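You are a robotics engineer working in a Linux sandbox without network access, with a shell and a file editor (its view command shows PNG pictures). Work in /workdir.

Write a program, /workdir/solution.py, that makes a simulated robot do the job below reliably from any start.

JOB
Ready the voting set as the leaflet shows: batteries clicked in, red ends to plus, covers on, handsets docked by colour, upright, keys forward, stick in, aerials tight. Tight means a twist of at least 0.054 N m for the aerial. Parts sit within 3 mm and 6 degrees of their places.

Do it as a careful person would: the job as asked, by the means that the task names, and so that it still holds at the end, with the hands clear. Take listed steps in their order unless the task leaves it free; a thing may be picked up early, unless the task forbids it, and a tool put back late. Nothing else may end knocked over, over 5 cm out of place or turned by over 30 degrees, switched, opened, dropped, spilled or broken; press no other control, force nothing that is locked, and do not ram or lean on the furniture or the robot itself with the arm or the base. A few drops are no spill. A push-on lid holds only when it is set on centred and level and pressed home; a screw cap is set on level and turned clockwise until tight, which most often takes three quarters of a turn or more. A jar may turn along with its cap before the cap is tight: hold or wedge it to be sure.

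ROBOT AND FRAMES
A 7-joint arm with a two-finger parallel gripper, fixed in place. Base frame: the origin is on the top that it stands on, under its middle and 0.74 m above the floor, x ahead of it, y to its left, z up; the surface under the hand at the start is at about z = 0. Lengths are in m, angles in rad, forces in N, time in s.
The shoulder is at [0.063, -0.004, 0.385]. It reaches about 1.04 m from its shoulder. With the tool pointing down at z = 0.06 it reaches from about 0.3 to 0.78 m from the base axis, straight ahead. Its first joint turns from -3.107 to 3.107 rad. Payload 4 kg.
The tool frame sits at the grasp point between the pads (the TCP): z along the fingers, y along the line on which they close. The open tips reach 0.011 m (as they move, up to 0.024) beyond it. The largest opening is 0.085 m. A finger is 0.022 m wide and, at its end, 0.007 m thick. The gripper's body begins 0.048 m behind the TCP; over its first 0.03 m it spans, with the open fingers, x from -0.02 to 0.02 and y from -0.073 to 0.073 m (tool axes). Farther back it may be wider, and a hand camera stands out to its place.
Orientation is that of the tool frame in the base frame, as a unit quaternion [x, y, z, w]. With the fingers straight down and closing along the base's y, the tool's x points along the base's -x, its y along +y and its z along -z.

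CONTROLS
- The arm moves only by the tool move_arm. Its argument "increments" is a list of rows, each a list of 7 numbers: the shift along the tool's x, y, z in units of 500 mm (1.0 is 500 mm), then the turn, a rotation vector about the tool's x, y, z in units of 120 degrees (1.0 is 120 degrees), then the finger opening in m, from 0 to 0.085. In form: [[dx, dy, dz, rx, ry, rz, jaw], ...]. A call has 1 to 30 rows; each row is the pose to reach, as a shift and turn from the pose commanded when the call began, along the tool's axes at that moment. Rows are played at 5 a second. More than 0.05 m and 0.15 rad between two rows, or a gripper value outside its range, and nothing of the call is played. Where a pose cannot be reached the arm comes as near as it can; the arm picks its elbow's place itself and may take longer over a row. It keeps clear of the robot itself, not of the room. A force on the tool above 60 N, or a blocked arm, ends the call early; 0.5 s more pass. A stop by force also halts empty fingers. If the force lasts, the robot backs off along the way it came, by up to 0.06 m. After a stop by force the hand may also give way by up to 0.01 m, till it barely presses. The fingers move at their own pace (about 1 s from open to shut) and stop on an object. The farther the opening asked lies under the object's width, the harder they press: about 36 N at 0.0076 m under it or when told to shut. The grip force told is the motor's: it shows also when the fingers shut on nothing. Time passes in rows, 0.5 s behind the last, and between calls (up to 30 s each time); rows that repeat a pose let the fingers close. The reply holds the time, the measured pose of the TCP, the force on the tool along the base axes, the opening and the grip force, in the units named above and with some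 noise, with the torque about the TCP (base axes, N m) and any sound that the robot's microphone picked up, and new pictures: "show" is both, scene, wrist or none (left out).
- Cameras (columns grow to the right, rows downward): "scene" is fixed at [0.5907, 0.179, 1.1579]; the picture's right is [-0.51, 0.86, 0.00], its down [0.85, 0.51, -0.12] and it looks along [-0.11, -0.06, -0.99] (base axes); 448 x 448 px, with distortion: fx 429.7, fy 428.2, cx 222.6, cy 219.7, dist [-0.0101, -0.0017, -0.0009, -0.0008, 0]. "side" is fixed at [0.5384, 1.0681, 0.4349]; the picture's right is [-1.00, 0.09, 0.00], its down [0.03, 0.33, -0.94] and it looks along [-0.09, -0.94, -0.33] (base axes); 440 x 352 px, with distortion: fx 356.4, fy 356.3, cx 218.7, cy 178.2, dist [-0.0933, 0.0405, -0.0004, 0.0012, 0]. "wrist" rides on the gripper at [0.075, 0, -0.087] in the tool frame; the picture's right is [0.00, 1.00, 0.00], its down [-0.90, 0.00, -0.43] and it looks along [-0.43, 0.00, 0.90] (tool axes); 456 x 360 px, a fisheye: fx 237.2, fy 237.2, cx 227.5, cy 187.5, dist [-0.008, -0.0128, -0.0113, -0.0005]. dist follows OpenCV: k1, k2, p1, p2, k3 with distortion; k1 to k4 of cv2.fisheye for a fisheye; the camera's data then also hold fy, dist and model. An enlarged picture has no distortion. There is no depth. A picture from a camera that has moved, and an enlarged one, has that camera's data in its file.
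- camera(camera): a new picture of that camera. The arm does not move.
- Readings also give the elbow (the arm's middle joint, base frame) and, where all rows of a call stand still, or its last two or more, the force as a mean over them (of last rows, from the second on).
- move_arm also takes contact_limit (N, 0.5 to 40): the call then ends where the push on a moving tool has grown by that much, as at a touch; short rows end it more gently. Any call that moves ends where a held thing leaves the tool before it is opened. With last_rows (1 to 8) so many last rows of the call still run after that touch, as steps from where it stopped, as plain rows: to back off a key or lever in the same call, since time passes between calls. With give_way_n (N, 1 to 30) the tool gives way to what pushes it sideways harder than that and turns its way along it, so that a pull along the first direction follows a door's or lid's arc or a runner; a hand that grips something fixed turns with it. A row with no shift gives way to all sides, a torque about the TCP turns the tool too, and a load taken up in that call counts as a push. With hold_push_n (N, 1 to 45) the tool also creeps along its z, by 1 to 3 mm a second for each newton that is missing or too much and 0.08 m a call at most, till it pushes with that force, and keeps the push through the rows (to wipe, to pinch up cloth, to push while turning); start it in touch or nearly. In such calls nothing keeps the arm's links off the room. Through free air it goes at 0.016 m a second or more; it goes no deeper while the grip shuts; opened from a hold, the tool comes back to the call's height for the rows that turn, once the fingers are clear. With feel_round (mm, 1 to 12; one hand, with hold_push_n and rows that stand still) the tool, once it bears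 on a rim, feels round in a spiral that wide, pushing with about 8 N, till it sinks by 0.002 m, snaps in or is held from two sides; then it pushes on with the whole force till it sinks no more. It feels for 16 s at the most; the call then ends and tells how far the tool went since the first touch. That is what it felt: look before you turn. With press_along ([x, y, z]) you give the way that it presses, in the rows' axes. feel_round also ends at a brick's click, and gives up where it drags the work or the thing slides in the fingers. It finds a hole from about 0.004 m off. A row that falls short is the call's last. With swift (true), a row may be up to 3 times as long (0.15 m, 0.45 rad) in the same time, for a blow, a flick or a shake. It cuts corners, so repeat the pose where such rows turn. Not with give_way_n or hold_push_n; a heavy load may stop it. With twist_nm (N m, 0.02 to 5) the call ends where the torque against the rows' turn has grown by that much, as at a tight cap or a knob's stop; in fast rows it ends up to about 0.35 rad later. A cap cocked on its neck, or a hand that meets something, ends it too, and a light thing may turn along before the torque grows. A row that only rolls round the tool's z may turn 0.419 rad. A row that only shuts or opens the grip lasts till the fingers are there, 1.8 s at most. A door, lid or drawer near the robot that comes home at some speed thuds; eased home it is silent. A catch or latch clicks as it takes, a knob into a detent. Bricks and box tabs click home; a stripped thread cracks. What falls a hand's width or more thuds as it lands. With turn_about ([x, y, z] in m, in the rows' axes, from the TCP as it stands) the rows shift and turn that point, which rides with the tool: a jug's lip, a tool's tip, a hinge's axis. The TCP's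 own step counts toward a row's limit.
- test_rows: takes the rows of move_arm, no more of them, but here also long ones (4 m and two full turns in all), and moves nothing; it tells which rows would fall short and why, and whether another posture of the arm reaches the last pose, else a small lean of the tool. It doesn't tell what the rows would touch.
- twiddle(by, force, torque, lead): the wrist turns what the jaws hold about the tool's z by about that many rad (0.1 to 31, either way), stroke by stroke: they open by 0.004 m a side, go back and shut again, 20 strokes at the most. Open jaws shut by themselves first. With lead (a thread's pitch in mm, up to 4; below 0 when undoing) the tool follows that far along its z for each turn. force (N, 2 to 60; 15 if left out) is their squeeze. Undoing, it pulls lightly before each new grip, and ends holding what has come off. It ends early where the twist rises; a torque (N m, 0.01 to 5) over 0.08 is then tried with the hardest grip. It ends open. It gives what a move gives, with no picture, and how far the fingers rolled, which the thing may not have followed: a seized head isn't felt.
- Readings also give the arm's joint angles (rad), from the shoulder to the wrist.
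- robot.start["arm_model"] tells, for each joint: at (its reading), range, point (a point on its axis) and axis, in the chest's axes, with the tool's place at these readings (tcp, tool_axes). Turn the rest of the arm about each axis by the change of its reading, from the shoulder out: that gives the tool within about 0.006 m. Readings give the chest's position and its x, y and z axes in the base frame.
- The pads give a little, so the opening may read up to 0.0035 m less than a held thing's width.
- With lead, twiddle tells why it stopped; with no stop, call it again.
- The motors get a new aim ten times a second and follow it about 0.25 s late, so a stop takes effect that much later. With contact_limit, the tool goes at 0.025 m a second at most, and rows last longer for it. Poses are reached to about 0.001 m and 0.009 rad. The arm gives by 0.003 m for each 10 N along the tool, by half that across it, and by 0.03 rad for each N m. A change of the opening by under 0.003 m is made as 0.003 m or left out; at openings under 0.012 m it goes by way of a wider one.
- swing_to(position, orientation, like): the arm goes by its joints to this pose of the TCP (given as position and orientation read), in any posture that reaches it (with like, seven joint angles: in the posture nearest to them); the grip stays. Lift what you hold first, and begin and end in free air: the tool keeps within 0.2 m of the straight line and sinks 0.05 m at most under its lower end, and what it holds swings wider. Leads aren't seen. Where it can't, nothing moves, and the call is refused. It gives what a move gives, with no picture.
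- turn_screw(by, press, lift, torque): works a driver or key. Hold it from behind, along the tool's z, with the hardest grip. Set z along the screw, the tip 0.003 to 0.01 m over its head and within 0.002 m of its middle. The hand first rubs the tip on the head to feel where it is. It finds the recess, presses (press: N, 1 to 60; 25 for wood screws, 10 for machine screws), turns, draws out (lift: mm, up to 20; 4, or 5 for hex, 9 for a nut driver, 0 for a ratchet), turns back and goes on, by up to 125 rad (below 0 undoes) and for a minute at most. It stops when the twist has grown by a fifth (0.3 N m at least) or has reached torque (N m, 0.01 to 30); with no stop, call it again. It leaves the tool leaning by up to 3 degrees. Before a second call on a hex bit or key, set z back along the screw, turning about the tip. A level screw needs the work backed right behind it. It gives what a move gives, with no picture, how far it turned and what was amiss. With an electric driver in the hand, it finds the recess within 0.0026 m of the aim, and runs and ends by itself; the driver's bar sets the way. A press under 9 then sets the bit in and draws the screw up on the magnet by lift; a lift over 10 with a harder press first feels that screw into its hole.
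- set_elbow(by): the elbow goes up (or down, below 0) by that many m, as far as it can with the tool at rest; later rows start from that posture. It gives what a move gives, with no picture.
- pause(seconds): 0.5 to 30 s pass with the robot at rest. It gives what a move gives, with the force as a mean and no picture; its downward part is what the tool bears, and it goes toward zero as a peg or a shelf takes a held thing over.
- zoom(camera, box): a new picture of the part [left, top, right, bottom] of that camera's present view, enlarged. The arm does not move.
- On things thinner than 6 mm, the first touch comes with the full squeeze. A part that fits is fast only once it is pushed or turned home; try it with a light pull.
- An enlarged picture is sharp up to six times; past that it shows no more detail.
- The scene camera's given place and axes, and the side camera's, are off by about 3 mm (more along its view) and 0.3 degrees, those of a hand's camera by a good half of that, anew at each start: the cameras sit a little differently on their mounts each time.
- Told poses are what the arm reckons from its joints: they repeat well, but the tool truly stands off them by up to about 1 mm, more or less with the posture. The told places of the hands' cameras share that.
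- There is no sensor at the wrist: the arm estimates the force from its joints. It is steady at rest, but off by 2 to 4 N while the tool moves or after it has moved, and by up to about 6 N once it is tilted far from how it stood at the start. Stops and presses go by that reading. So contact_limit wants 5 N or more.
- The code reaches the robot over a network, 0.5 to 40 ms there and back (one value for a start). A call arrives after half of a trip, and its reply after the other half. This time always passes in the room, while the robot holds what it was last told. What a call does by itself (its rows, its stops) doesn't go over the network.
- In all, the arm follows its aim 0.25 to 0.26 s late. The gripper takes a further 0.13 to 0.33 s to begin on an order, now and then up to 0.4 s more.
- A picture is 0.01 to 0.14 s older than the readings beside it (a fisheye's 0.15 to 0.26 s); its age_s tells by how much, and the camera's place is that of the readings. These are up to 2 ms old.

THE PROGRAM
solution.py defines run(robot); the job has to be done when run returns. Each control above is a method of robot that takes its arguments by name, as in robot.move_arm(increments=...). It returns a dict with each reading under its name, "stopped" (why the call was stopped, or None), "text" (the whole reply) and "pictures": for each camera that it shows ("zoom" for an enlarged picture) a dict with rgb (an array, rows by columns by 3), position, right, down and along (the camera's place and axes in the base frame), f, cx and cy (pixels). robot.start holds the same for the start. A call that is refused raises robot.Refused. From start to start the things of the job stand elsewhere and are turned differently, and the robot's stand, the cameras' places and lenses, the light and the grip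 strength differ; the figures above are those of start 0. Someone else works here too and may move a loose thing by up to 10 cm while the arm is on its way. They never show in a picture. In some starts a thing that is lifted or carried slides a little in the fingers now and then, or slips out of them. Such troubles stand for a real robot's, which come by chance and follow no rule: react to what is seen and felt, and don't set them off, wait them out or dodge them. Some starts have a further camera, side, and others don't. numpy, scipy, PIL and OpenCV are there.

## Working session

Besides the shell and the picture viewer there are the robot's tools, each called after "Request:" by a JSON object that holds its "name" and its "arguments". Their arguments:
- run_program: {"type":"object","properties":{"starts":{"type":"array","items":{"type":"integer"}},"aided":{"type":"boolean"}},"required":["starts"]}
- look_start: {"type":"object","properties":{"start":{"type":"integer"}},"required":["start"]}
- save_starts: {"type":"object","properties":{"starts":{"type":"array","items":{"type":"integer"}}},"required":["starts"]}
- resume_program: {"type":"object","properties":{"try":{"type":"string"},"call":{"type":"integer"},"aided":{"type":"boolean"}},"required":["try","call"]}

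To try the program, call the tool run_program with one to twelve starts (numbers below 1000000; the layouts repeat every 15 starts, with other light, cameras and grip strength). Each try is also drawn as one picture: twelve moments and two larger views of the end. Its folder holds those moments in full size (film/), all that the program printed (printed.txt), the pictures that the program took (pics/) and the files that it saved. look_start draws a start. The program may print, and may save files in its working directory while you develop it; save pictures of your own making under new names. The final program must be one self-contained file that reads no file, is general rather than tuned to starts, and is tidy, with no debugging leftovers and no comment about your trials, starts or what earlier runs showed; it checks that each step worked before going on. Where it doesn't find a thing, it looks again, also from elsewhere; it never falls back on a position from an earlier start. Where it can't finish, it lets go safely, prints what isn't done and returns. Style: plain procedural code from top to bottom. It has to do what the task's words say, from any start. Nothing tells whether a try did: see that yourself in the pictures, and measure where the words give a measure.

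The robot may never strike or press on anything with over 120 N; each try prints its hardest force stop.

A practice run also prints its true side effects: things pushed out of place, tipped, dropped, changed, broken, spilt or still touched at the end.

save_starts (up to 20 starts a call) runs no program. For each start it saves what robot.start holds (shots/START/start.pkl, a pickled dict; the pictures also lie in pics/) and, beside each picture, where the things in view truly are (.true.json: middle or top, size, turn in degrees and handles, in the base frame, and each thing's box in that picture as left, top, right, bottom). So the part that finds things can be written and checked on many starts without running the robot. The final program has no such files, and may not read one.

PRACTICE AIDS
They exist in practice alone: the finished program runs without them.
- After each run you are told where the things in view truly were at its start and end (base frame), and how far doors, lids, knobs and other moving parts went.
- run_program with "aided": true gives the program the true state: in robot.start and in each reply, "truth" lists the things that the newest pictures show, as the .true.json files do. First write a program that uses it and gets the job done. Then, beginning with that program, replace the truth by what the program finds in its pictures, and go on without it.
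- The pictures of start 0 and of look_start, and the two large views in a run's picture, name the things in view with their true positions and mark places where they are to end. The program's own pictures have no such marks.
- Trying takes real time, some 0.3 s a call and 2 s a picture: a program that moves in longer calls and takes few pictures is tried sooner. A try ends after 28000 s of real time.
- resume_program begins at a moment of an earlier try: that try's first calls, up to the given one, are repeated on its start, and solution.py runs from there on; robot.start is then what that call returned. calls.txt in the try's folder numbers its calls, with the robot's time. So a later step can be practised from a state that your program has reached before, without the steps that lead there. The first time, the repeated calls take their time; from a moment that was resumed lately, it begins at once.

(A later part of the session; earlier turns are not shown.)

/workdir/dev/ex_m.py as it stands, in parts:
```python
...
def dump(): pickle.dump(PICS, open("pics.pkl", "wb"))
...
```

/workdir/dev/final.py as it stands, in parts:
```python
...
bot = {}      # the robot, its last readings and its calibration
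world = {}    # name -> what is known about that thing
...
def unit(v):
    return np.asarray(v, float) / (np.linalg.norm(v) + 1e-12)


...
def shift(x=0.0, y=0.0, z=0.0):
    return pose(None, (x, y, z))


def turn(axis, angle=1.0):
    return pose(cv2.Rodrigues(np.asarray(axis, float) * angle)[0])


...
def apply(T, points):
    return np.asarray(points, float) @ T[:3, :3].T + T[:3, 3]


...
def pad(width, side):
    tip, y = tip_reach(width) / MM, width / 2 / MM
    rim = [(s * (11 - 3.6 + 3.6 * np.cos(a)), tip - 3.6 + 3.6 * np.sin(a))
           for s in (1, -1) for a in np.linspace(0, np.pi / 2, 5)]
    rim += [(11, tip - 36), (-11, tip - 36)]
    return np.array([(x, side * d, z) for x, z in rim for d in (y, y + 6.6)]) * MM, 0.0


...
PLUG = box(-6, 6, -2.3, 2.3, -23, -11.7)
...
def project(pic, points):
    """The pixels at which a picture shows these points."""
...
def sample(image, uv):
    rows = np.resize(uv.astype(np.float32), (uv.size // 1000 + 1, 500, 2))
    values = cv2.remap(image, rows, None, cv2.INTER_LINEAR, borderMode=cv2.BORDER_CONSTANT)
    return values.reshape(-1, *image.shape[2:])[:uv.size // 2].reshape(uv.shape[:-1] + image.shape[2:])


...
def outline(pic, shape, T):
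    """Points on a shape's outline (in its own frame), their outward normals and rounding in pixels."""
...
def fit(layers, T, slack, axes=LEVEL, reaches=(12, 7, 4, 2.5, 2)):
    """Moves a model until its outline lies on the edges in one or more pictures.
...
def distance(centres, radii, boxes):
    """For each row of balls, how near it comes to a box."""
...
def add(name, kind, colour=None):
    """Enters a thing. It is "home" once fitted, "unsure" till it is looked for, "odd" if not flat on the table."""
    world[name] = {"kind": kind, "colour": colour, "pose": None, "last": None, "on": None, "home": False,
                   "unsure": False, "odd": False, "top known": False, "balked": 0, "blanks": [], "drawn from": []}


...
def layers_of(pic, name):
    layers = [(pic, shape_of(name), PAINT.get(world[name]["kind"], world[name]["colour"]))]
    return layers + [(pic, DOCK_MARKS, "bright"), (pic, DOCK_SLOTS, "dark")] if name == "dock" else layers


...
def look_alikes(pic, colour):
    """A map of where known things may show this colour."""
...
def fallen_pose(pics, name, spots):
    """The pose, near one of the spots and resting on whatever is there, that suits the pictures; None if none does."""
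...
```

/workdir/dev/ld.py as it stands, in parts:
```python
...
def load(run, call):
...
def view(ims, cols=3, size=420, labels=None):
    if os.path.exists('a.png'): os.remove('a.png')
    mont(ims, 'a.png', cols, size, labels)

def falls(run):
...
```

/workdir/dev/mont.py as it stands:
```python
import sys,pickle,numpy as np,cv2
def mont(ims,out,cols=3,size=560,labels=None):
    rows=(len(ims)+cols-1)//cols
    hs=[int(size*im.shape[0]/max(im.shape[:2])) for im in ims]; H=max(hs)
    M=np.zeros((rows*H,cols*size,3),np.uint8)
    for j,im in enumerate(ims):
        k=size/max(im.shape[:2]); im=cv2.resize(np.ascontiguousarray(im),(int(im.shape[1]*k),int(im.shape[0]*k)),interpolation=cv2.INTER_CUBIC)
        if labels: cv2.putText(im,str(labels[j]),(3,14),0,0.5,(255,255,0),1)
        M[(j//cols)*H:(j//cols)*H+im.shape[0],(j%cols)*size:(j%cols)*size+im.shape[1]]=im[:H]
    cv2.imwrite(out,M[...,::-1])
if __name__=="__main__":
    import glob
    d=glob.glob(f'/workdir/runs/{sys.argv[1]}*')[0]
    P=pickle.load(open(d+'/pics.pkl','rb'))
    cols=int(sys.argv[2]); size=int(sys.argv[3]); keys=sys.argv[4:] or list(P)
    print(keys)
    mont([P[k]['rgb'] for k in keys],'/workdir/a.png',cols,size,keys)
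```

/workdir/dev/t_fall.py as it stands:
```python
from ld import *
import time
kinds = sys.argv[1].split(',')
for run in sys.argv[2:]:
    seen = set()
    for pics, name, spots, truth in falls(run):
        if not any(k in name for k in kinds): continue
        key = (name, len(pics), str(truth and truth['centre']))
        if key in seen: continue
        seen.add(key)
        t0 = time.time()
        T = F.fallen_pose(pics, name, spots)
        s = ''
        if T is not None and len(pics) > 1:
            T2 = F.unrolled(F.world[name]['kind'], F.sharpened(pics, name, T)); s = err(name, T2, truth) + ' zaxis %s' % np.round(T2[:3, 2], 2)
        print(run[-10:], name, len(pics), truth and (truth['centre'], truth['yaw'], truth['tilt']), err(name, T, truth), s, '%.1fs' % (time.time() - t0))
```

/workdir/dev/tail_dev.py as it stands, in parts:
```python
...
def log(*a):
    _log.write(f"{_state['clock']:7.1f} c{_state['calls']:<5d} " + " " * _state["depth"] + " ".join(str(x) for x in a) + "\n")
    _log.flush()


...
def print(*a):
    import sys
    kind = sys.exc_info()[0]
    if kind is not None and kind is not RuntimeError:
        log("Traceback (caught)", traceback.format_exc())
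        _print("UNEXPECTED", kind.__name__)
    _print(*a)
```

View /workdir/dev/a.png

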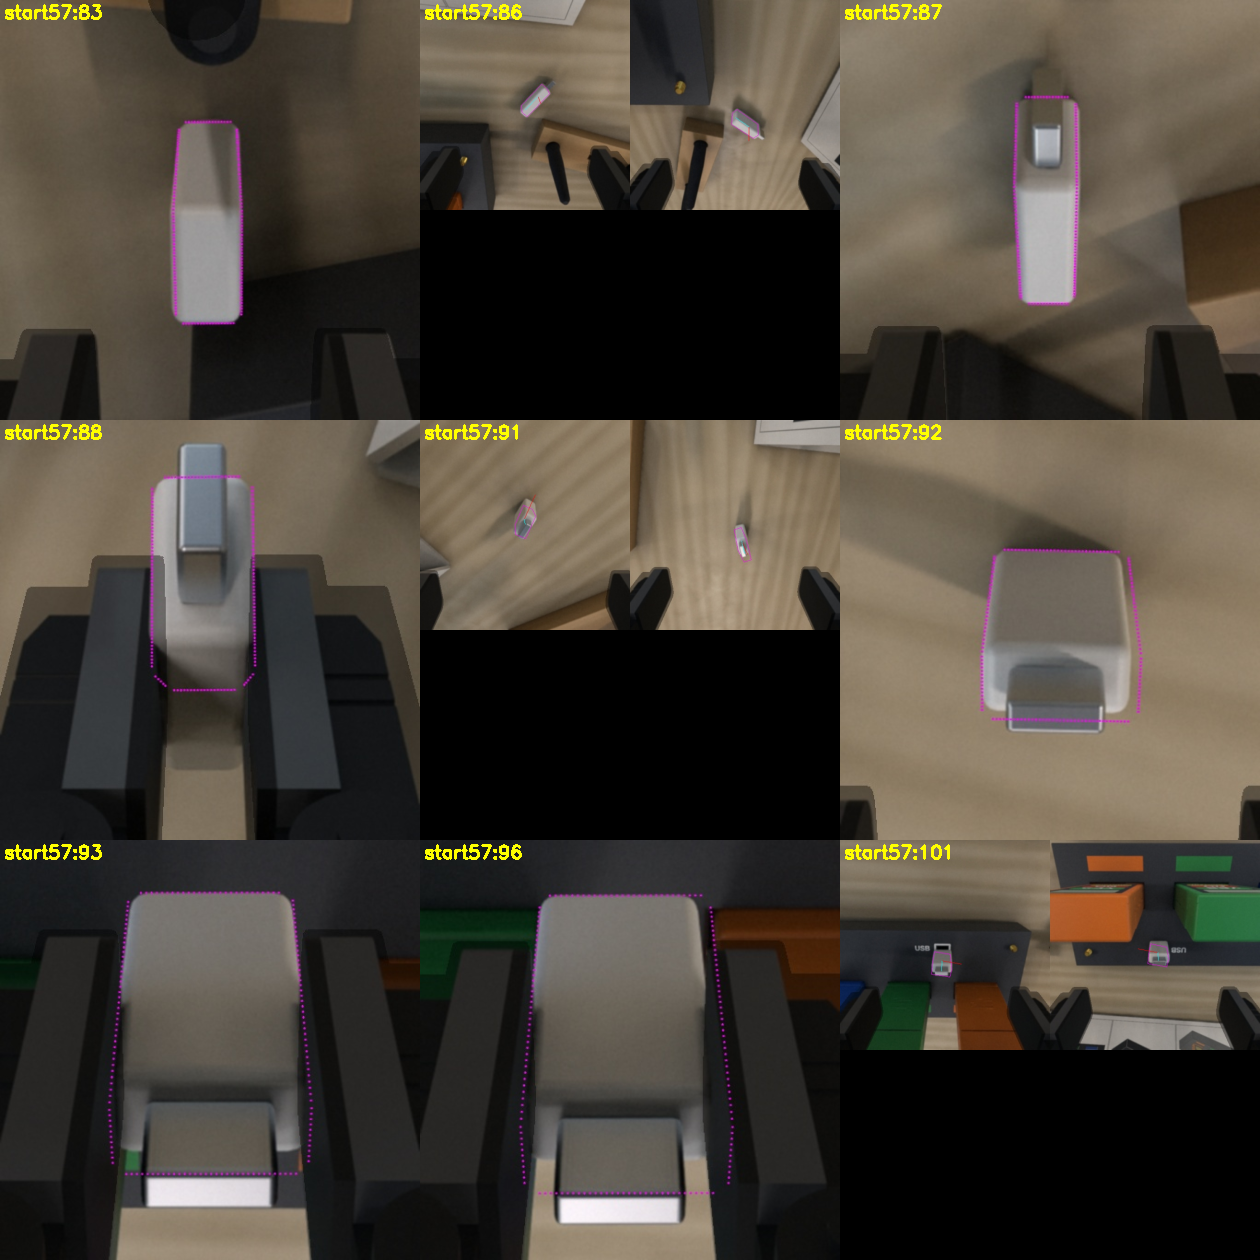

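```bash
cd /workdir/dev; ls /workdir/runs | tr '\n' ' '; echo; cat tail_dev.py | head -220
```

```text
002_start2 004_start8 005_start2 005_start8 005_start9 006_start8 007_start8 008_start8 009_start8 010_start8 011_start8 012_start8 013_start8 014_start8 015_start8 016_start8 017_start8 018_start8 019_start8 020_start8 021_start2 021_start8 021_start9 022_start8 023_start8 024_start8 025_start8 026_start8 027_start6 027_start8 027_start9 028_start0 028_start1 028_start3 029_start0 029_start2 029_start3 030_start2 031_start0 032_start3 033_start10 033_start4 033_start5 033_start7 034_start4 035_start11 035_start12 035_start13 035_start14 035_start4 036_start11 037_start11 038_start11 039_start13 039_start6 039_start8 039_start9 040_start8 041_start13 042_start32 042_start33 042_start36 042_start38 042_start39 042_start43 043_start45 043_start46 043_start47 043_start48 043_start49 043_start52 043_start55 043_start57 044_start11 044_start14 044_start19 044_start35 044_start46 044_start49 044_start50 044_start57 


# ================================================================ development logging
import pickle, traceback, time, functools
_log = open("log.txt", "w")
_state = {"depth": 0, "n": 0, "clock": 0, "calls": 0}


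def log(*a):
    _log.write(f"{_state['clock']:7.1f} c{_state['calls']:<5d} " + " " * _state["depth"] + " ".join(str(x) for x in a) + "\n")
    _log.flush()


def show(T):
    return "None" if T is None else "[" + " ".join(f"{v:.1f}" for v in np.r_[T[:3, 3] * 1000, rotvec(T) / DEG]) + "]"


def _brief(v):
    if isinstance(v, np.ndarray):
        return show(v) if v.shape == (4, 4) else str(np.round(v, 4).tolist()) if v.size < 8 else "arr"
        return "{" + " ".join(f"{k}={v[k]:.3f}" for k in ("pitch", "offset", "width", "opening", "cost", "total") if k in v) + "}"
    if isinstance(v, float):
        return f"{v:.4f}"
    return "fn" if callable(v) else "list" if isinstance(v, list) and v and not isinstance(v[0], str) else str(v)


def _trace(name, result=True):
    inner = globals()[name]

    def outer(*a, **k):
        log(name, *map(_brief, a))
        _state["depth"] += 1
        try:
            r = inner(*a, **k)
            if r is not None and result:
                log("->", _brief(r))
            return r
        finally:
            _state["depth"] -= 1
    globals()[name] = outer


for _n in ("survey take line_up press feel_in set_down move_aside press_home "
           "calibrate trouble let_go examine").split() + _EXTRA:
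    _trace(_n)
_note = note


def note(reply, still=False):
    _state["clock"] = reply["clock"]
    _note(reply, still)
    heard = [l for l in reply["text"].split("\n") if l.startswith(("heard", "fingers rolled"))]
    if reply["stopped"] or heard:
        log("!!", (reply["stopped"] or "")[:110], heard, "z", round(reply["position"][2] * 1000, 1), "F", reply["force"], "w", reply["width"])
    _all.write(f"{reply['clock']} c{_state['calls']} {show(bot['tool'])} F {reply['force']} M {reply['torque']} w {reply['width']} {reply['grip_force']} q {reply['joint angles']}\n")
    return reply


_all = open("all.txt", "w")
_fit = fit
_fits = []


def fit(layers, T, slack, axes=LEVEL, reaches=(12, 7, 4, 2.5, 2)):
    T2, share = _fit(layers, T, slack, axes, reaches)
    _fits.append((layers[0][0], [l[1:] for l in layers], T, T2, share))
    del _fits[:-60]
    return T2, share


def _draw_fit(what, name):
    if not _fits:
        return
    now = world[name]["pose"] if name else None
    pic, layers, T, T2, share = next((f for f in _fits if f[3] is now), max(_fits, key=lambda f: f[4]))
    _state["n"] += 1
    im = np.clip(pic["image"] * (0.6 + 0.4 * pic["seen"][..., None]), 0, 255).astype(np.uint8)
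    for shape, _ in layers:
        s, n, b = outline(pic, shape, T2)
        for u in project(pic, apply(T2, s)) + n * b[:, None] if len(s) else ():
            cv2.circle(im, tuple(int(v) for v in np.round(np.clip(u, -999, 999) * 8)), 5, (255, 0, 255), -1, cv2.LINE_AA, 3)
    cv2.imwrite(f"f{_state['n']:03d}.jpg", im[..., ::-1])
    pickle.dump(({k: v for k, v in pic.items() if k not in ("image", "hsv", "maps")}, name, _fits[0][2], bot["gain"], bot["tool"]), _pics)
    log(f"{what} f{_state['n']:03d}", name, "d", show(inverse(_fits[0][2]) @ T2), f"share {share:.2f}", "at", show(T2))


_pics = open("fits.pkl", "wb")


def _watch(fn):
    inner = globals()[fn]

    def outer(*a, **k):
        name = a[0] if a else bot["holds"]
        _fits.clear()
        try:
            return inner(*a, **k)
        finally:
            _draw_fit(fn, name)
    globals()[fn] = outer


for _n in ("regard", "locate", "calibrate"):
    _watch(_n)
_spot = spot


def spot(pic, wanted):
    r = _spot(pic, wanted)
    _state["n"] += 1
    im = np.clip(pic["image"] * (0.6 + 0.4 * pic["seen"][..., None]), 0, 255).astype(np.uint8)
    for name, thing in world.items():
        if thing["pose"] is not None and name not in r:
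            for P, _ in body_of(name):
                cv2.polylines(im, [cv2.convexHull(project(pic, P).astype(np.int32))], True, (255, 0, 255), 1)
    cv2.imwrite(f"f{_state['n']:03d}.jpg", im[100:-100, 100:, ::-1])
    log(f"overview f{_state['n']:03d}")
    return r


_look_around = look_around


def look_around():
    before = {n: t["pose"] for n, t in world.items()}
    _look_around()
    for n, T in before.items():
        if T is not None and not world[n]["on"] and (gap(T, world[n]["pose"])[0] > 0.004 or gap(T, world[n]["pose"])[1] > 0.08):
            log("moved", n, show(inverse(T) @ world[n]["pose"]))


_low_way = low_way


def low_way(goal, q):
    t0 = time.process_time()
    way = _low_way(goal, q)
    if way is None:
        log("NO LOW WAY", show(bot["tool"]), show(goal))
    else:
        P = np.array(way)[:, :3, 3]
        log("low way len %.2f top %.3f %.1fs" % (np.linalg.norm(np.diff(P, axis=0), axis=1).sum(), P[:, 2].max(), time.process_time() - t0), "q", np.round(q, 2).tolist())
    return way


_follow = follow


def follow(way):
    r = _follow(way)
    log("followed", "miss %.4f" % gap(bot["tool"], way[-1])[0], "q", np.round(bot["joints"], 2).tolist())
    return r


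_top_mark = top_mark


def top_mark(pic, name, T):
    r = _top_mark(pic, name, T)
    _state["marks"] = _state.get("marks", []) + [r]
    if len(_state["marks"]) == 2:
        log("top lead %.2f" % (_state["marks"][0] - r))
        _state["marks"] = []
    return r


_fallen_pose = fallen_pose
_falls = open("falls.pkl", "wb")


def fallen_pose(pics, name, spots):
    state = pickle.dumps(({k: v for k, v in bot.items() if k != "robot"}, world))
    t0 = time.process_time()
    T = _fallen_pose(pics, name, spots)
    _state["n"] += 1
    ims = []
    for pic in pics:
        im = np.clip(pic["image"] * (0.6 + 0.4 * pic["seen"][..., None]), 0, 255).astype(np.uint8)
        if T is not None:
            for P, _ in placed(SHAPES[world[name]["kind"]], T):
                cv2.polylines(im, [cv2.convexHull(project(pic, P).astype(np.int32))], True, (255, 0, 255), 1)
            for k, c in ((0, (255, 0, 0)), (2, (0, 255, 255))):
                a, b = project(pic, apply(T, [(0, 0, 0), np.eye(3)[k] * 0.02])).astype(int)
                cv2.line(im, tuple(map(int, a)), tuple(map(int, b)), c, 1)
            if len(pics) == 1 and "table" in pic:
                u, v = np.clip(project(pic, T[:3, 3]).astype(int), 100, 830)
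                im = im[v - 100:v + 100, u - 100:u + 100]
        ims.append(cv2.resize(im, (500, 500)))
    ims and cv2.imwrite(f"f{_state['n']:03d}.jpg", np.hstack(ims)[..., ::-1])
    truth = [t for t in _state.get("truth", []) if world[name]["kind"] in t["name"] and (world[name]["colour"] not in COLOURS or world[name]["colour"] in t["name"])]
    near = (T if T is not None else world[name]["last"])[:3, 3]
    truth = min(truth, key=lambda t: np.linalg.norm(t["centre"] - near)) if truth else None
    log(f"fallen f{_state['n']:03d}", name, show(T), "yaw %.0f tilt %.0f" % (yaw_of(T) / DEG, np.arccos(np.clip(T[2, 2], -1, 1)) / DEG) if T is not None else "",
        "truth", truth and (truth["centre"], truth["yaw"], truth["tilt"]), "%.1fs" % (time.process_time() - t0))
    pickle.dump(([{k: (v.astype(np.float16) if k in ("image", "seen") else v) for k, v in pic.items() if k not in ("hsv", "maps", "rgb", "table")} for pic in pics], name, spots.astype(np.float32), state, truth), _falls)
    _falls.flush()
    return T


class _Robot:
    def __init__(self, robot):
        self._robot, self.Refused, self.start = robot, robot.Refused, robot.start

    def __getattr__(self, name):
        def call(**k):
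            if name in ("move_arm", "swing_to", "twiddle"):
                pickle.dump(({k: v for k, v in bot.items() if k != "robot"}, world), _states.setdefault("f", open("states.pkl", "wb")) if "f" not in _states else _states["f"])
                pickle.dump(_state["calls"], _states["f"])
            _state["calls"] += 1
            try:
                reply = getattr(self._robot, name)(**k)
                if reply.get("truth"):
                    t = reply["truth"]
                    t = t if isinstance(t, list) else t.get("things", t)
                    _state["truth"] = t + [o for o in _state.get("truth", []) if o["name"] not in [n["name"] for n in t]]
                return reply
            except self.Refused as e:
                log("REFUSED", name, str(e)[:200])
                raise
```

```bash
cd /workdir/dev; python3 t_fall.py stick $(ls /workdir/runs | grep -E '^0(3[5-9]|4)' | while read r; do [ -f /workdir/runs/$r/falls.pkl ] && echo $r; done) 2>&1 | grep " stick 2 " | cut -c1-220
```

```text
36_start11 stick 2 ([0.535, -0.023, 0.05], -33.0, 90) (  5.9   8.2   1.9 y  -1 t  89) ( -0.9  -0.4  -0.1 y  -1 t  89) zaxis [0.55 0.83 0.01] 1.3s
36_start11 stick 2 ([0.452, 0.163, 0.005], -135.0, 90) ( -7.8   8.5   1.3 y   2 t  85) ( -0.0  -0.6  -1.6 y   0 t  92) zaxis [-0.71  0.7  -0.03] 1.2s
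36_start11 stick 2 ([0.43, 0.141, 0.005], 46.0, 90) (  1.2   0.1   1.3 y   1 t  88) (  0.0   0.1  -2.2 y  -1 t  86) zaxis [-0.71  0.7   0.07] 1.2s
36_start11 stick 2 ([0.424, 0.167, 0.005], -150.0, 90) ( -1.1   1.7   0.9 y   2 t  85) ( -1.2   0.4  -1.5 y   0 t  89) zaxis [ 0.51 -0.86  0.01] 1.2s
36_start11 stick 2 ([0.403, 0.17, 0.005], 90.0, 90) (  1.5   0.2   1.9 y  -3 t  83) (  0.3   0.1   0.4 y   0 t  88) zaxis [-1.   -0.01  0.03] 1.2s
43_start45 stick 2 ([0.329, -0.248, 0.005], 172.0, 90) (  0.2   1.7   0.3 y   0 t  89) ( -0.3   0.6  -0.3 y   0 t  90) zaxis [-0.13 -0.99 -0.  ] 1.3s
43_start46 stick 2 ([0.5, -0.173, 0.005], -175.0, 90) None  1.3s
43_start47 stick 2 ([0.156, -0.04, 0.005], 71.0, 90) (  0.1   1.3  -0.2 y  -0 t  89) ( -0.6   0.9  -1.3 y  -0 t  90) zaxis [ 0.94 -0.33 -0.  ] 1.3s
43_start57 stick 2 ([0.408, -0.157, 0.005], 75.0, 90) ( 11.1  -2.8   0.3 y   1 t  87) ( -0.4   0.4  -0.8 y   0 t  90) zaxis [ 0.97 -0.25  0.  ] 1.3s
43_start57 stick 2 ([0.407, -0.171, 0.005], 76.0, 90) ( 10.6  -3.2   0.2 y  -0 t  86) ( -0.3  -0.4  -1.0 y  -1 t  90) zaxis [ 0.97 -0.25  0.  ] 1.4s
43_start57 stick 2 ([0.408, -0.207, 0.005], 75.0, 90) (  9.4  -2.5   0.4 y   1 t  85) ( -1.2  -0.1  -0.7 y   0 t  89) zaxis [ 0.97 -0.26  0.01] 1.3s
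44_start11 stick 2 ([0.38, -0.193, 0.01], -104.0, 90) (  0.4   1.0   1.3 y -10 t  79) ( -3.8 -10.0   0.3 y  41 t  90) zaxis [ 0.32  0.95 -0.  ] 1.3s
44_start11 stick 2 ([0.388, -0.278, 0.01], -105.0, 90) (  0.9   2.8   0.6 y -67 t  85) (  0.9   2.8   0.6 y -67 t  85) zaxis [-0.25 -0.96  0.09] 1.3s
44_start11 stick 2 ([0.31, -0.26, 0.005], -132.0, 90) ( -0.4   1.2   0.3 y   0 t  87) ( -0.3   0.7  -0.1 y  -0 t  90) zaxis [ 0.74 -0.67  0.01] 1.3s
44_start19 stick 2 ([0.557, -0.179, 0.005], -123.0, 90) (  1.4  -0.5   0.4 y   2 t  86) (  1.3  -0.2  -0.5 y   0 t  90) zaxis [-0.84  0.54  0.01] 1.2s
44_start19 stick 2 ([0.489, -0.132, 0.005], -129.0, 90) ( -0.8   0.5   0.4 y   1 t  87) ( -0.6   0.1  -0.2 y   0 t  90) zaxis [ 0.78 -0.62  0.01] 1.3s
44_start46 stick 2 ([0.444, -0.206, 0.005], -134.0, 90) (  0.3   1.3   0.6 y   1 t  85) (  0.5   0.7  -0.1 y   0 t  89) zaxis [ 0.73 -0.69  0.01] 1.3s
44_start46 stick 2 ([0.336, -0.278, 0.005], 32.0, 90) (  0.9   0.7   0.6 y   0 t  85) (  1.0   0.1   0.3 y  -0 t  89) zaxis [ 0.53 -0.85  0.03] 1.3s
44_start49 stick 2 ([0.543, -0.306, 0.005], -18.0, 90) ( -4.0  -9.3   1.9 y  -1 t  89) (  0.2   0.5  -0.5 y  -1 t  91) zaxis [-0.32 -0.95 -0.03] 1.3s
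44_start49 stick 2 ([0.619, -0.345, 0.005], 152.0, 90) ( -0.1   0.9   1.4 y  -0 t  90) (  0.4   0.4  -1.2 y   0 t  90) zaxis [0.47 0.88 0.  ] 1.4s
44_start57 stick 2 ([0.365, -0.156, 0.023], -147.0, 1) ( -0.7   0.0   0.2 y  -1 t   2) ( -0.1   0.2  -0.7 y  -1 t   1) zaxis [ 0.   -0.01  1.  ] 1.4s
44_start57 stick 2 ([0.375, -0.208, 0.01], -80.0, 90) ( -0.9  -0.2  -0.3 y -73 t  88) ( -1.4  10.3  -1.8 y -64 t  90) zaxis [ 0.05 -1.   -0.01] 1.3s
44_start57 stick 2 ([0.331, -0.331, 0.023], -121.0, 179) ( -1.0   2.1   0.4 y   9 t 175) ( -0.5   0.2   1.2 y   0 t 180) zaxis [ 0. -0. -1.] 1.3s
44_start57 stick 2 ([0.439, -0.059, 0.068], -135.0, 180) ( -0.5   0.6  -1.3 y -14 t   0) ( -1.0   1.1  -7.0 y  -4 t   2) zaxis [-0.02  0.02  1.  ] 1.3s
44_start57 stick 2 ([0.43, 0.191, 0.023], -120.0, 177) (  4.2  -0.6   0.2 y   1 t   2) (  1.6  -0.5  -8.4 y   1 t   5) zaxis [-0.06  0.06  1.  ] 1.3s
44_start57 stick 2 ([0.446, -0.066, 0.068], -136.0, 180) ( -0.0   0.6  -4.1 y   3 t   2) ( -0.5   1.4  -6.9 y   1 t   2) zaxis [-0.03  0.03  1.  ] 1.3s
44_start57 stick 2 ([0.61, 0.148, 0.023], -150.0, 180) ( -0.3   1.9   0.1 y -12 t  18) ( -0.3   1.9   0.1 y -12 t  18) zaxis [ 0.22 -0.22  0.95] 1.2s
44_start57 stick 2 ([0.429, 0.289, 0.023], -179.0, 180) ( -0.3   1.3   0.1 y  -6 t   2) (  0.6   0.2  -9.0 y  -3 t   3) zaxis [ 0.03 -0.04  1.  ] 1.2s
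```

```bash
cd /workdir/dev; cat > t_plug.py <<'EOF'
from ld import *
from final import *
import glob, os
def cases():
    out = []
    for d in sorted(glob.glob('/workdir/runs/0*')):
        run = os.path.basename(d)
        if not os.path.exists(d + '/falls.pkl') or int(run[:3]) < 35: continue
        seen = set()
        for pics, name, spots, truth in falls(run):
            if name != 'stick' or len(pics) < 2: continue
            key = str(truth and truth['centre'])
            if key in seen: continue
            seen.add(key)
            state = pickle.dumps((dict(F.bot), dict(F.world)))
            T = F.fallen_pose(pics, name, spots)
            if T is not None: out.append((run, pics, T, truth, state))
    return out
pickle.dump(cases(), open('stick_cases.pkl', 'wb'))
EOF
python3 t_plug.py; ls -la stick_cases.pkl
cat > t_plug2.py <<'EOF'
from ld import *
from final import *
cs = pickle.load(open('stick_cases.pkl', 'rb'))
ims = []; labels = []
for i, (run, pics, T, truth, state) in enumerate(cs):
    for pic in pics:
        u, v = project(pic, truth['centre']).astype(int)
        r = int(0.04 * pic['f'] / np.linalg.norm(pic['pose'][:3, 3] - truth['centre']))
        im = np.pad(np.clip(pic['image'], 0, 255).astype(np.uint8), ((200, 200), (200, 200), (0, 0)))[v + 200 - r:v + 200 + r, u + 200 - r:u + 200 + r]
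        ims.append(im); labels.append(f'{i} r{r}')
view(ims, 8, 170, labels)
EOF
python3 t_plug2.py
```

```text
-rw-r--r-- 1 agent agent 360766104 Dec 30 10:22 stick_cases.pkl
```

View /workdir/dev/a.png

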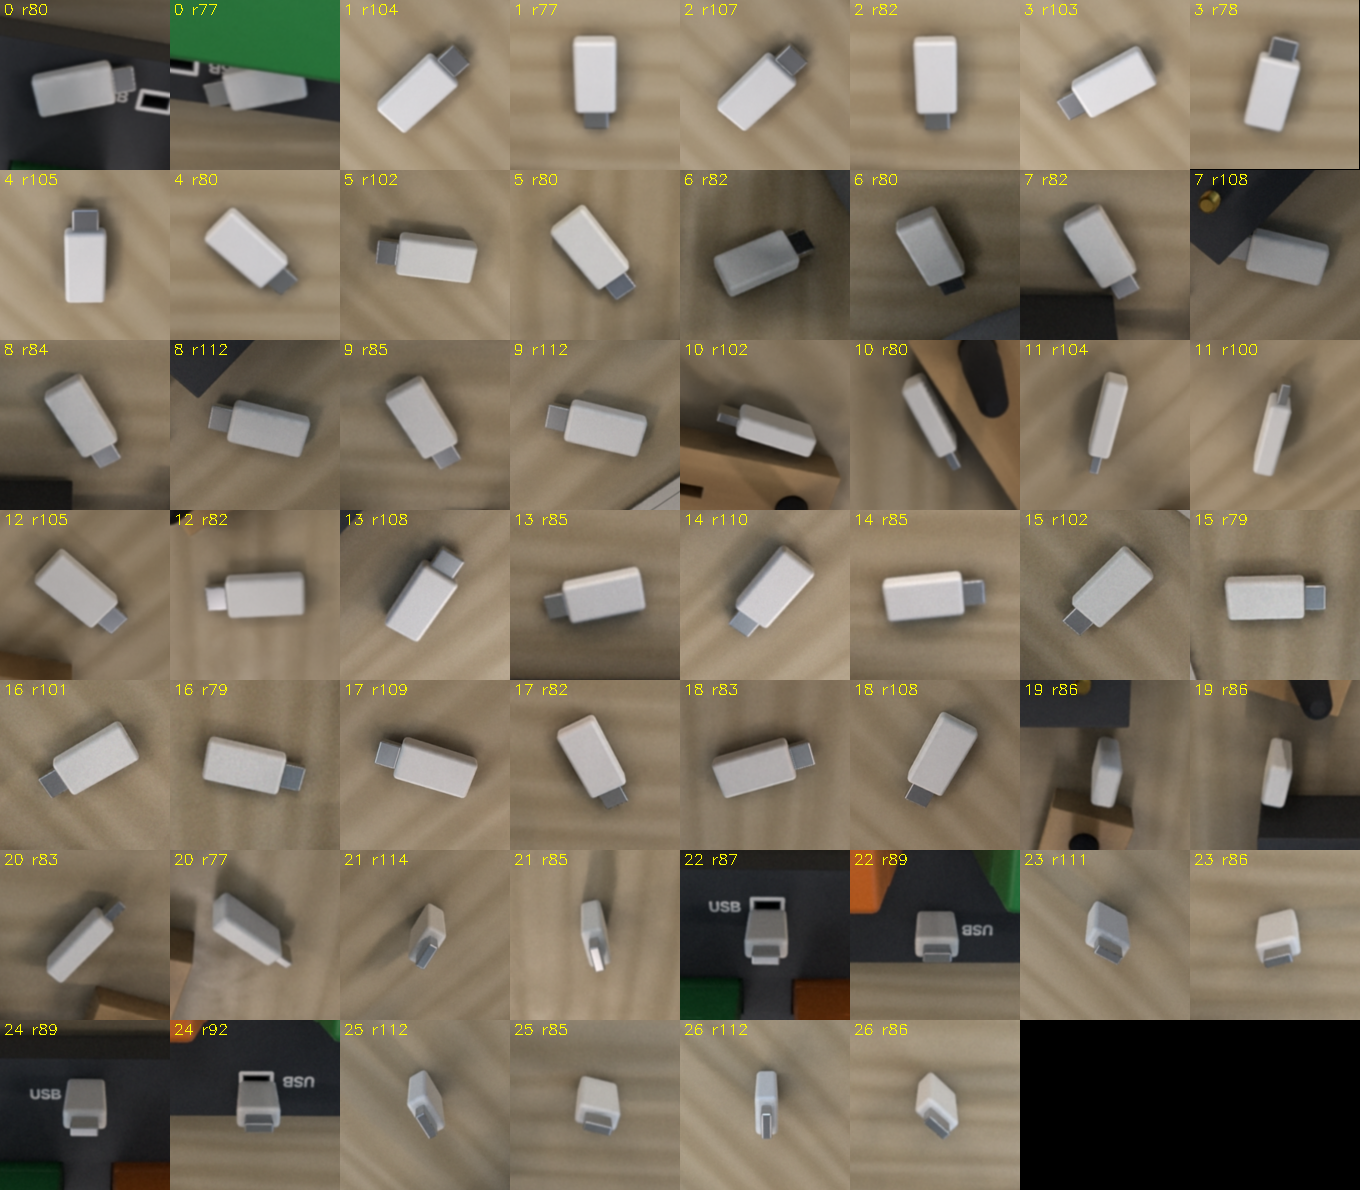

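```bash
cd /workdir/dev; cat > t_plug3.py <<'EOF'
from ld import *
from final import *
cs = pickle.load(open('stick_cases.pkl', 'rb'))

def plug_mark(pic, T):
    """How much of the outline of a stick's plug lies on edges, less how much does not, as far as it is in sight."""
    spots, normal, _ = outline(pic, [PLUG], T)
    if not len(spots): return 0
    points, eye = apply(T, spots), pic["pose"][:3, 3]
    rays = points[:, None] + np.linspace(0, 0.05, 26)[:, None] * unit(eye - T[:3, 3])
    free = distance(rays, 0.0005, [(T @ shift(z=0.00565), (0.00945, 0.00475, 0.01735))]) > 0
    steps = np.arange(-4, 5) * 0.0003 * pic["f"] / np.linalg.norm(eye - T[:3, 3])
    line = project(pic, points)[:, None] + steps[:, None] * normal[:, None]
    rgb = sample(np.log(pic["image"] + 10), line)
    contrast = np.linalg.norm(rgb[:, 2:] - rgb[:, :-2], axis=2).max(1)
    return np.mean((np.minimum(contrast / C, 1) - 0.5) * free * sample(pic["seen"], line[:, 4]))

for i, (run, pics, T, truth, state) in enumerate(cs):
    b, w = pickle.loads(state); F.bot.clear(); F.bot.update(b); F.world.clear(); F.world.update(w)
    pics = [dict(pic, seen=pic["seen"] * (1 - look_alikes(pic, "white"))) for pic in pics]
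    layers = [layer for pic in pics for layer in layers_of(pic, 'stick')]
    fitted, share = fit(layers, T, [0.003] * 3 + [0.1] * 3, reaches=(14, 10, 7, 5, 4, 3, 2))
    T = fitted if share > 0.55 else T
    twin = T @ shift(z=0.0113) @ turn(X, np.pi)
    res = []
    for O in (T, twin):
        e = np.linalg.norm(O[:3, 3] - truth['centre']) * 1000
        s = ''
        for C in (0.1, 0.2, 0.3):
            s += ' | ' + ' '.join('%5.2f' % plug_mark(pic, O) for pic in pics)
        res.append((e, s))
    res.sort()
    print(i, run[-10:], 'share %.2f' % share, 'RIGHT %.1f%s' % res[0], '  WRONG %.1f%s' % res[1])
EOF
python3 t_plug3.py
```

```text
0 36_start11 share 0.76 RIGHT 1.0 |  0.35  0.33 |  0.32  0.28 |  0.29  0.24   WRONG 10.3 | -0.03 -0.10 | -0.12 -0.15 | -0.17 -0.17
1 36_start11 share 0.95 RIGHT 1.7 |  0.34  0.20 |  0.20  0.11 |  0.13  0.00   WRONG 11.1 | -0.12 -0.22 | -0.15 -0.29 | -0.16 -0.31
2 36_start11 share 0.86 RIGHT 0.6 |  0.33  0.24 |  0.24  0.06 |  0.15 -0.03   WRONG 11.0 | -0.14 -0.20 | -0.18 -0.26 | -0.19 -0.28
3 36_start11 share 0.97 RIGHT 1.7 |  0.15  0.22 |  0.13  0.11 |  0.09  0.03   WRONG 10.5 | -0.11 -0.16 | -0.22 -0.20 | -0.27 -0.22
4 36_start11 share 0.66 RIGHT 1.1 |  0.34  0.15 |  0.28 -0.02 |  0.24 -0.08   WRONG 11.7 | -0.18 -0.20 | -0.22 -0.28 | -0.23 -0.30
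5 43_start45 share 0.98 RIGHT 0.7 |  0.16  0.08 |  0.14  0.06 |  0.11  0.05   WRONG 10.7 | -0.24 -0.19 | -0.29 -0.27 | -0.30 -0.30
6 43_start47 share 0.93 RIGHT 2.0 |  0.19  0.13 |  0.14  0.13 |  0.12  0.12   WRONG 12.2 | -0.04 -0.05 | -0.20 -0.19 | -0.25 -0.23
7 43_start57 share 0.97 RIGHT 0.5 |  0.25  0.12 |  0.24  0.00 |  0.21 -0.08   WRONG 10.9 | -0.15 -0.13 | -0.25 -0.21 | -0.28 -0.24
8 43_start57 share 1.00 RIGHT 0.9 |  0.26  0.19 |  0.25  0.08 |  0.21  0.03   WRONG 11.0 | -0.15 -0.13 | -0.23 -0.23 | -0.26 -0.26
9 43_start57 share 1.00 RIGHT 1.3 |  0.25  0.30 |  0.17  0.20 |  0.10  0.08   WRONG 10.2 | -0.13  0.00 | -0.23 -0.00 | -0.27 -0.01
10 44_start11 share 0.88 RIGHT 0.7 |  0.15  0.00 |  0.11  0.00 |  0.07  0.00   WRONG 10.7 |  0.09  0.08 | -0.02 -0.07 | -0.11 -0.17
11 44_start11 share 0.74 RIGHT 1.3 |  0.00  0.06 |  0.00 -0.04 |  0.00 -0.08   WRONG 10.7 | -0.14 -0.11 | -0.25 -0.17 | -0.30 -0.21
12 44_start11 share 0.77 RIGHT 1.3 |  0.16  0.18 |  0.15  0.14 |  0.11  0.10   WRONG 11.4 | -0.13 -0.18 | -0.24 -0.27 | -0.28 -0.29
13 44_start19 share 0.99 RIGHT 1.4 |  0.32  0.26 |  0.28  0.21 |  0.23  0.13   WRONG 10.1 | -0.13 -0.12 | -0.20 -0.24 | -0.22 -0.28
14 44_start19 share 0.96 RIGHT 0.5 |  0.29  0.33 |  0.17  0.23 |  0.10  0.11   WRONG 10.9 | -0.08 -0.11 | -0.20 -0.20 | -0.24 -0.23
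15 44_start46 share 0.96 RIGHT 1.0 |  0.09  0.27 |  0.09  0.26 |  0.08  0.25   WRONG 11.2 |  0.04 -0.07 | -0.14 -0.21 | -0.22 -0.25
16 44_start46 share 0.96 RIGHT 1.2 |  0.06  0.16 |  0.06  0.15 |  0.05  0.12   WRONG 11.8 | -0.01 -0.09 | -0.18 -0.22 | -0.24 -0.26
17 44_start49 share 0.88 RIGHT 0.8 |  0.30  0.12 |  0.26  0.00 |  0.24 -0.05   WRONG 10.8 | -0.15 -0.07 | -0.24 -0.20 | -0.28 -0.25
18 44_start49 share 0.96 RIGHT 1.0 |  0.33  0.28 |  0.31  0.24 |  0.30  0.15   WRONG 12.0 | -0.14 -0.06 | -0.23 -0.20 | -0.26 -0.25
19 44_start57 share 1.00 RIGHT 0.5 |  0.00  0.03 |  0.00  0.03 |  0.00  0.03   WRONG 11.5 |  0.02  0.09 | -0.04  0.00 | -0.06 -0.04
20 44_start57 share 0.92 RIGHT 1.9 |  0.19  0.30 | -0.06  0.27 | -0.16  0.18   WRONG 10.7 |  0.00  0.07 |  0.00 -0.06 |  0.00 -0.13
21 44_start57 share 0.89 RIGHT 2.1 |  0.00  0.08 |  0.00  0.05 |  0.00  0.04   WRONG 9.6 |  0.06  0.05 |  0.06  0.05 |  0.05  0.04
22 44_start57 share 0.49 RIGHT 1.5 |  0.00  0.15 |  0.00  0.14 |  0.00  0.12   WRONG 10.0 |  0.00 -0.02 | -0.10 -0.10 | -0.14 -0.14
23 44_start57 share 0.43 RIGHT 4.3 |  0.16  0.00 |  0.16  0.00 |  0.15  0.00   WRONG 12.3 | -0.00 -0.17 | -0.02 -0.21 | -0.02 -0.23
24 44_start57 share 0.70 RIGHT 5.0 |  0.01  0.23 | -0.10  0.13 | -0.13  0.04   WRONG 7.2 |  0.00  0.00 |  0.00  0.00 |  0.00  0.00
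25 44_start57 share 0.42 RIGHT 1.9 |  0.00 -0.00 |  0.00 -0.12 |  0.00 -0.16   WRONG 11.1 |  0.05 -0.19 | -0.01 -0.27 | -0.07 -0.29
26 44_start57 share 0.88 RIGHT 2.6 |  0.00  0.00 |  0.00  0.00 |  0.00  0.00   WRONG 8.9 |  0.07  0.15 |  0.07  0.15 |  0.06  0.14
```

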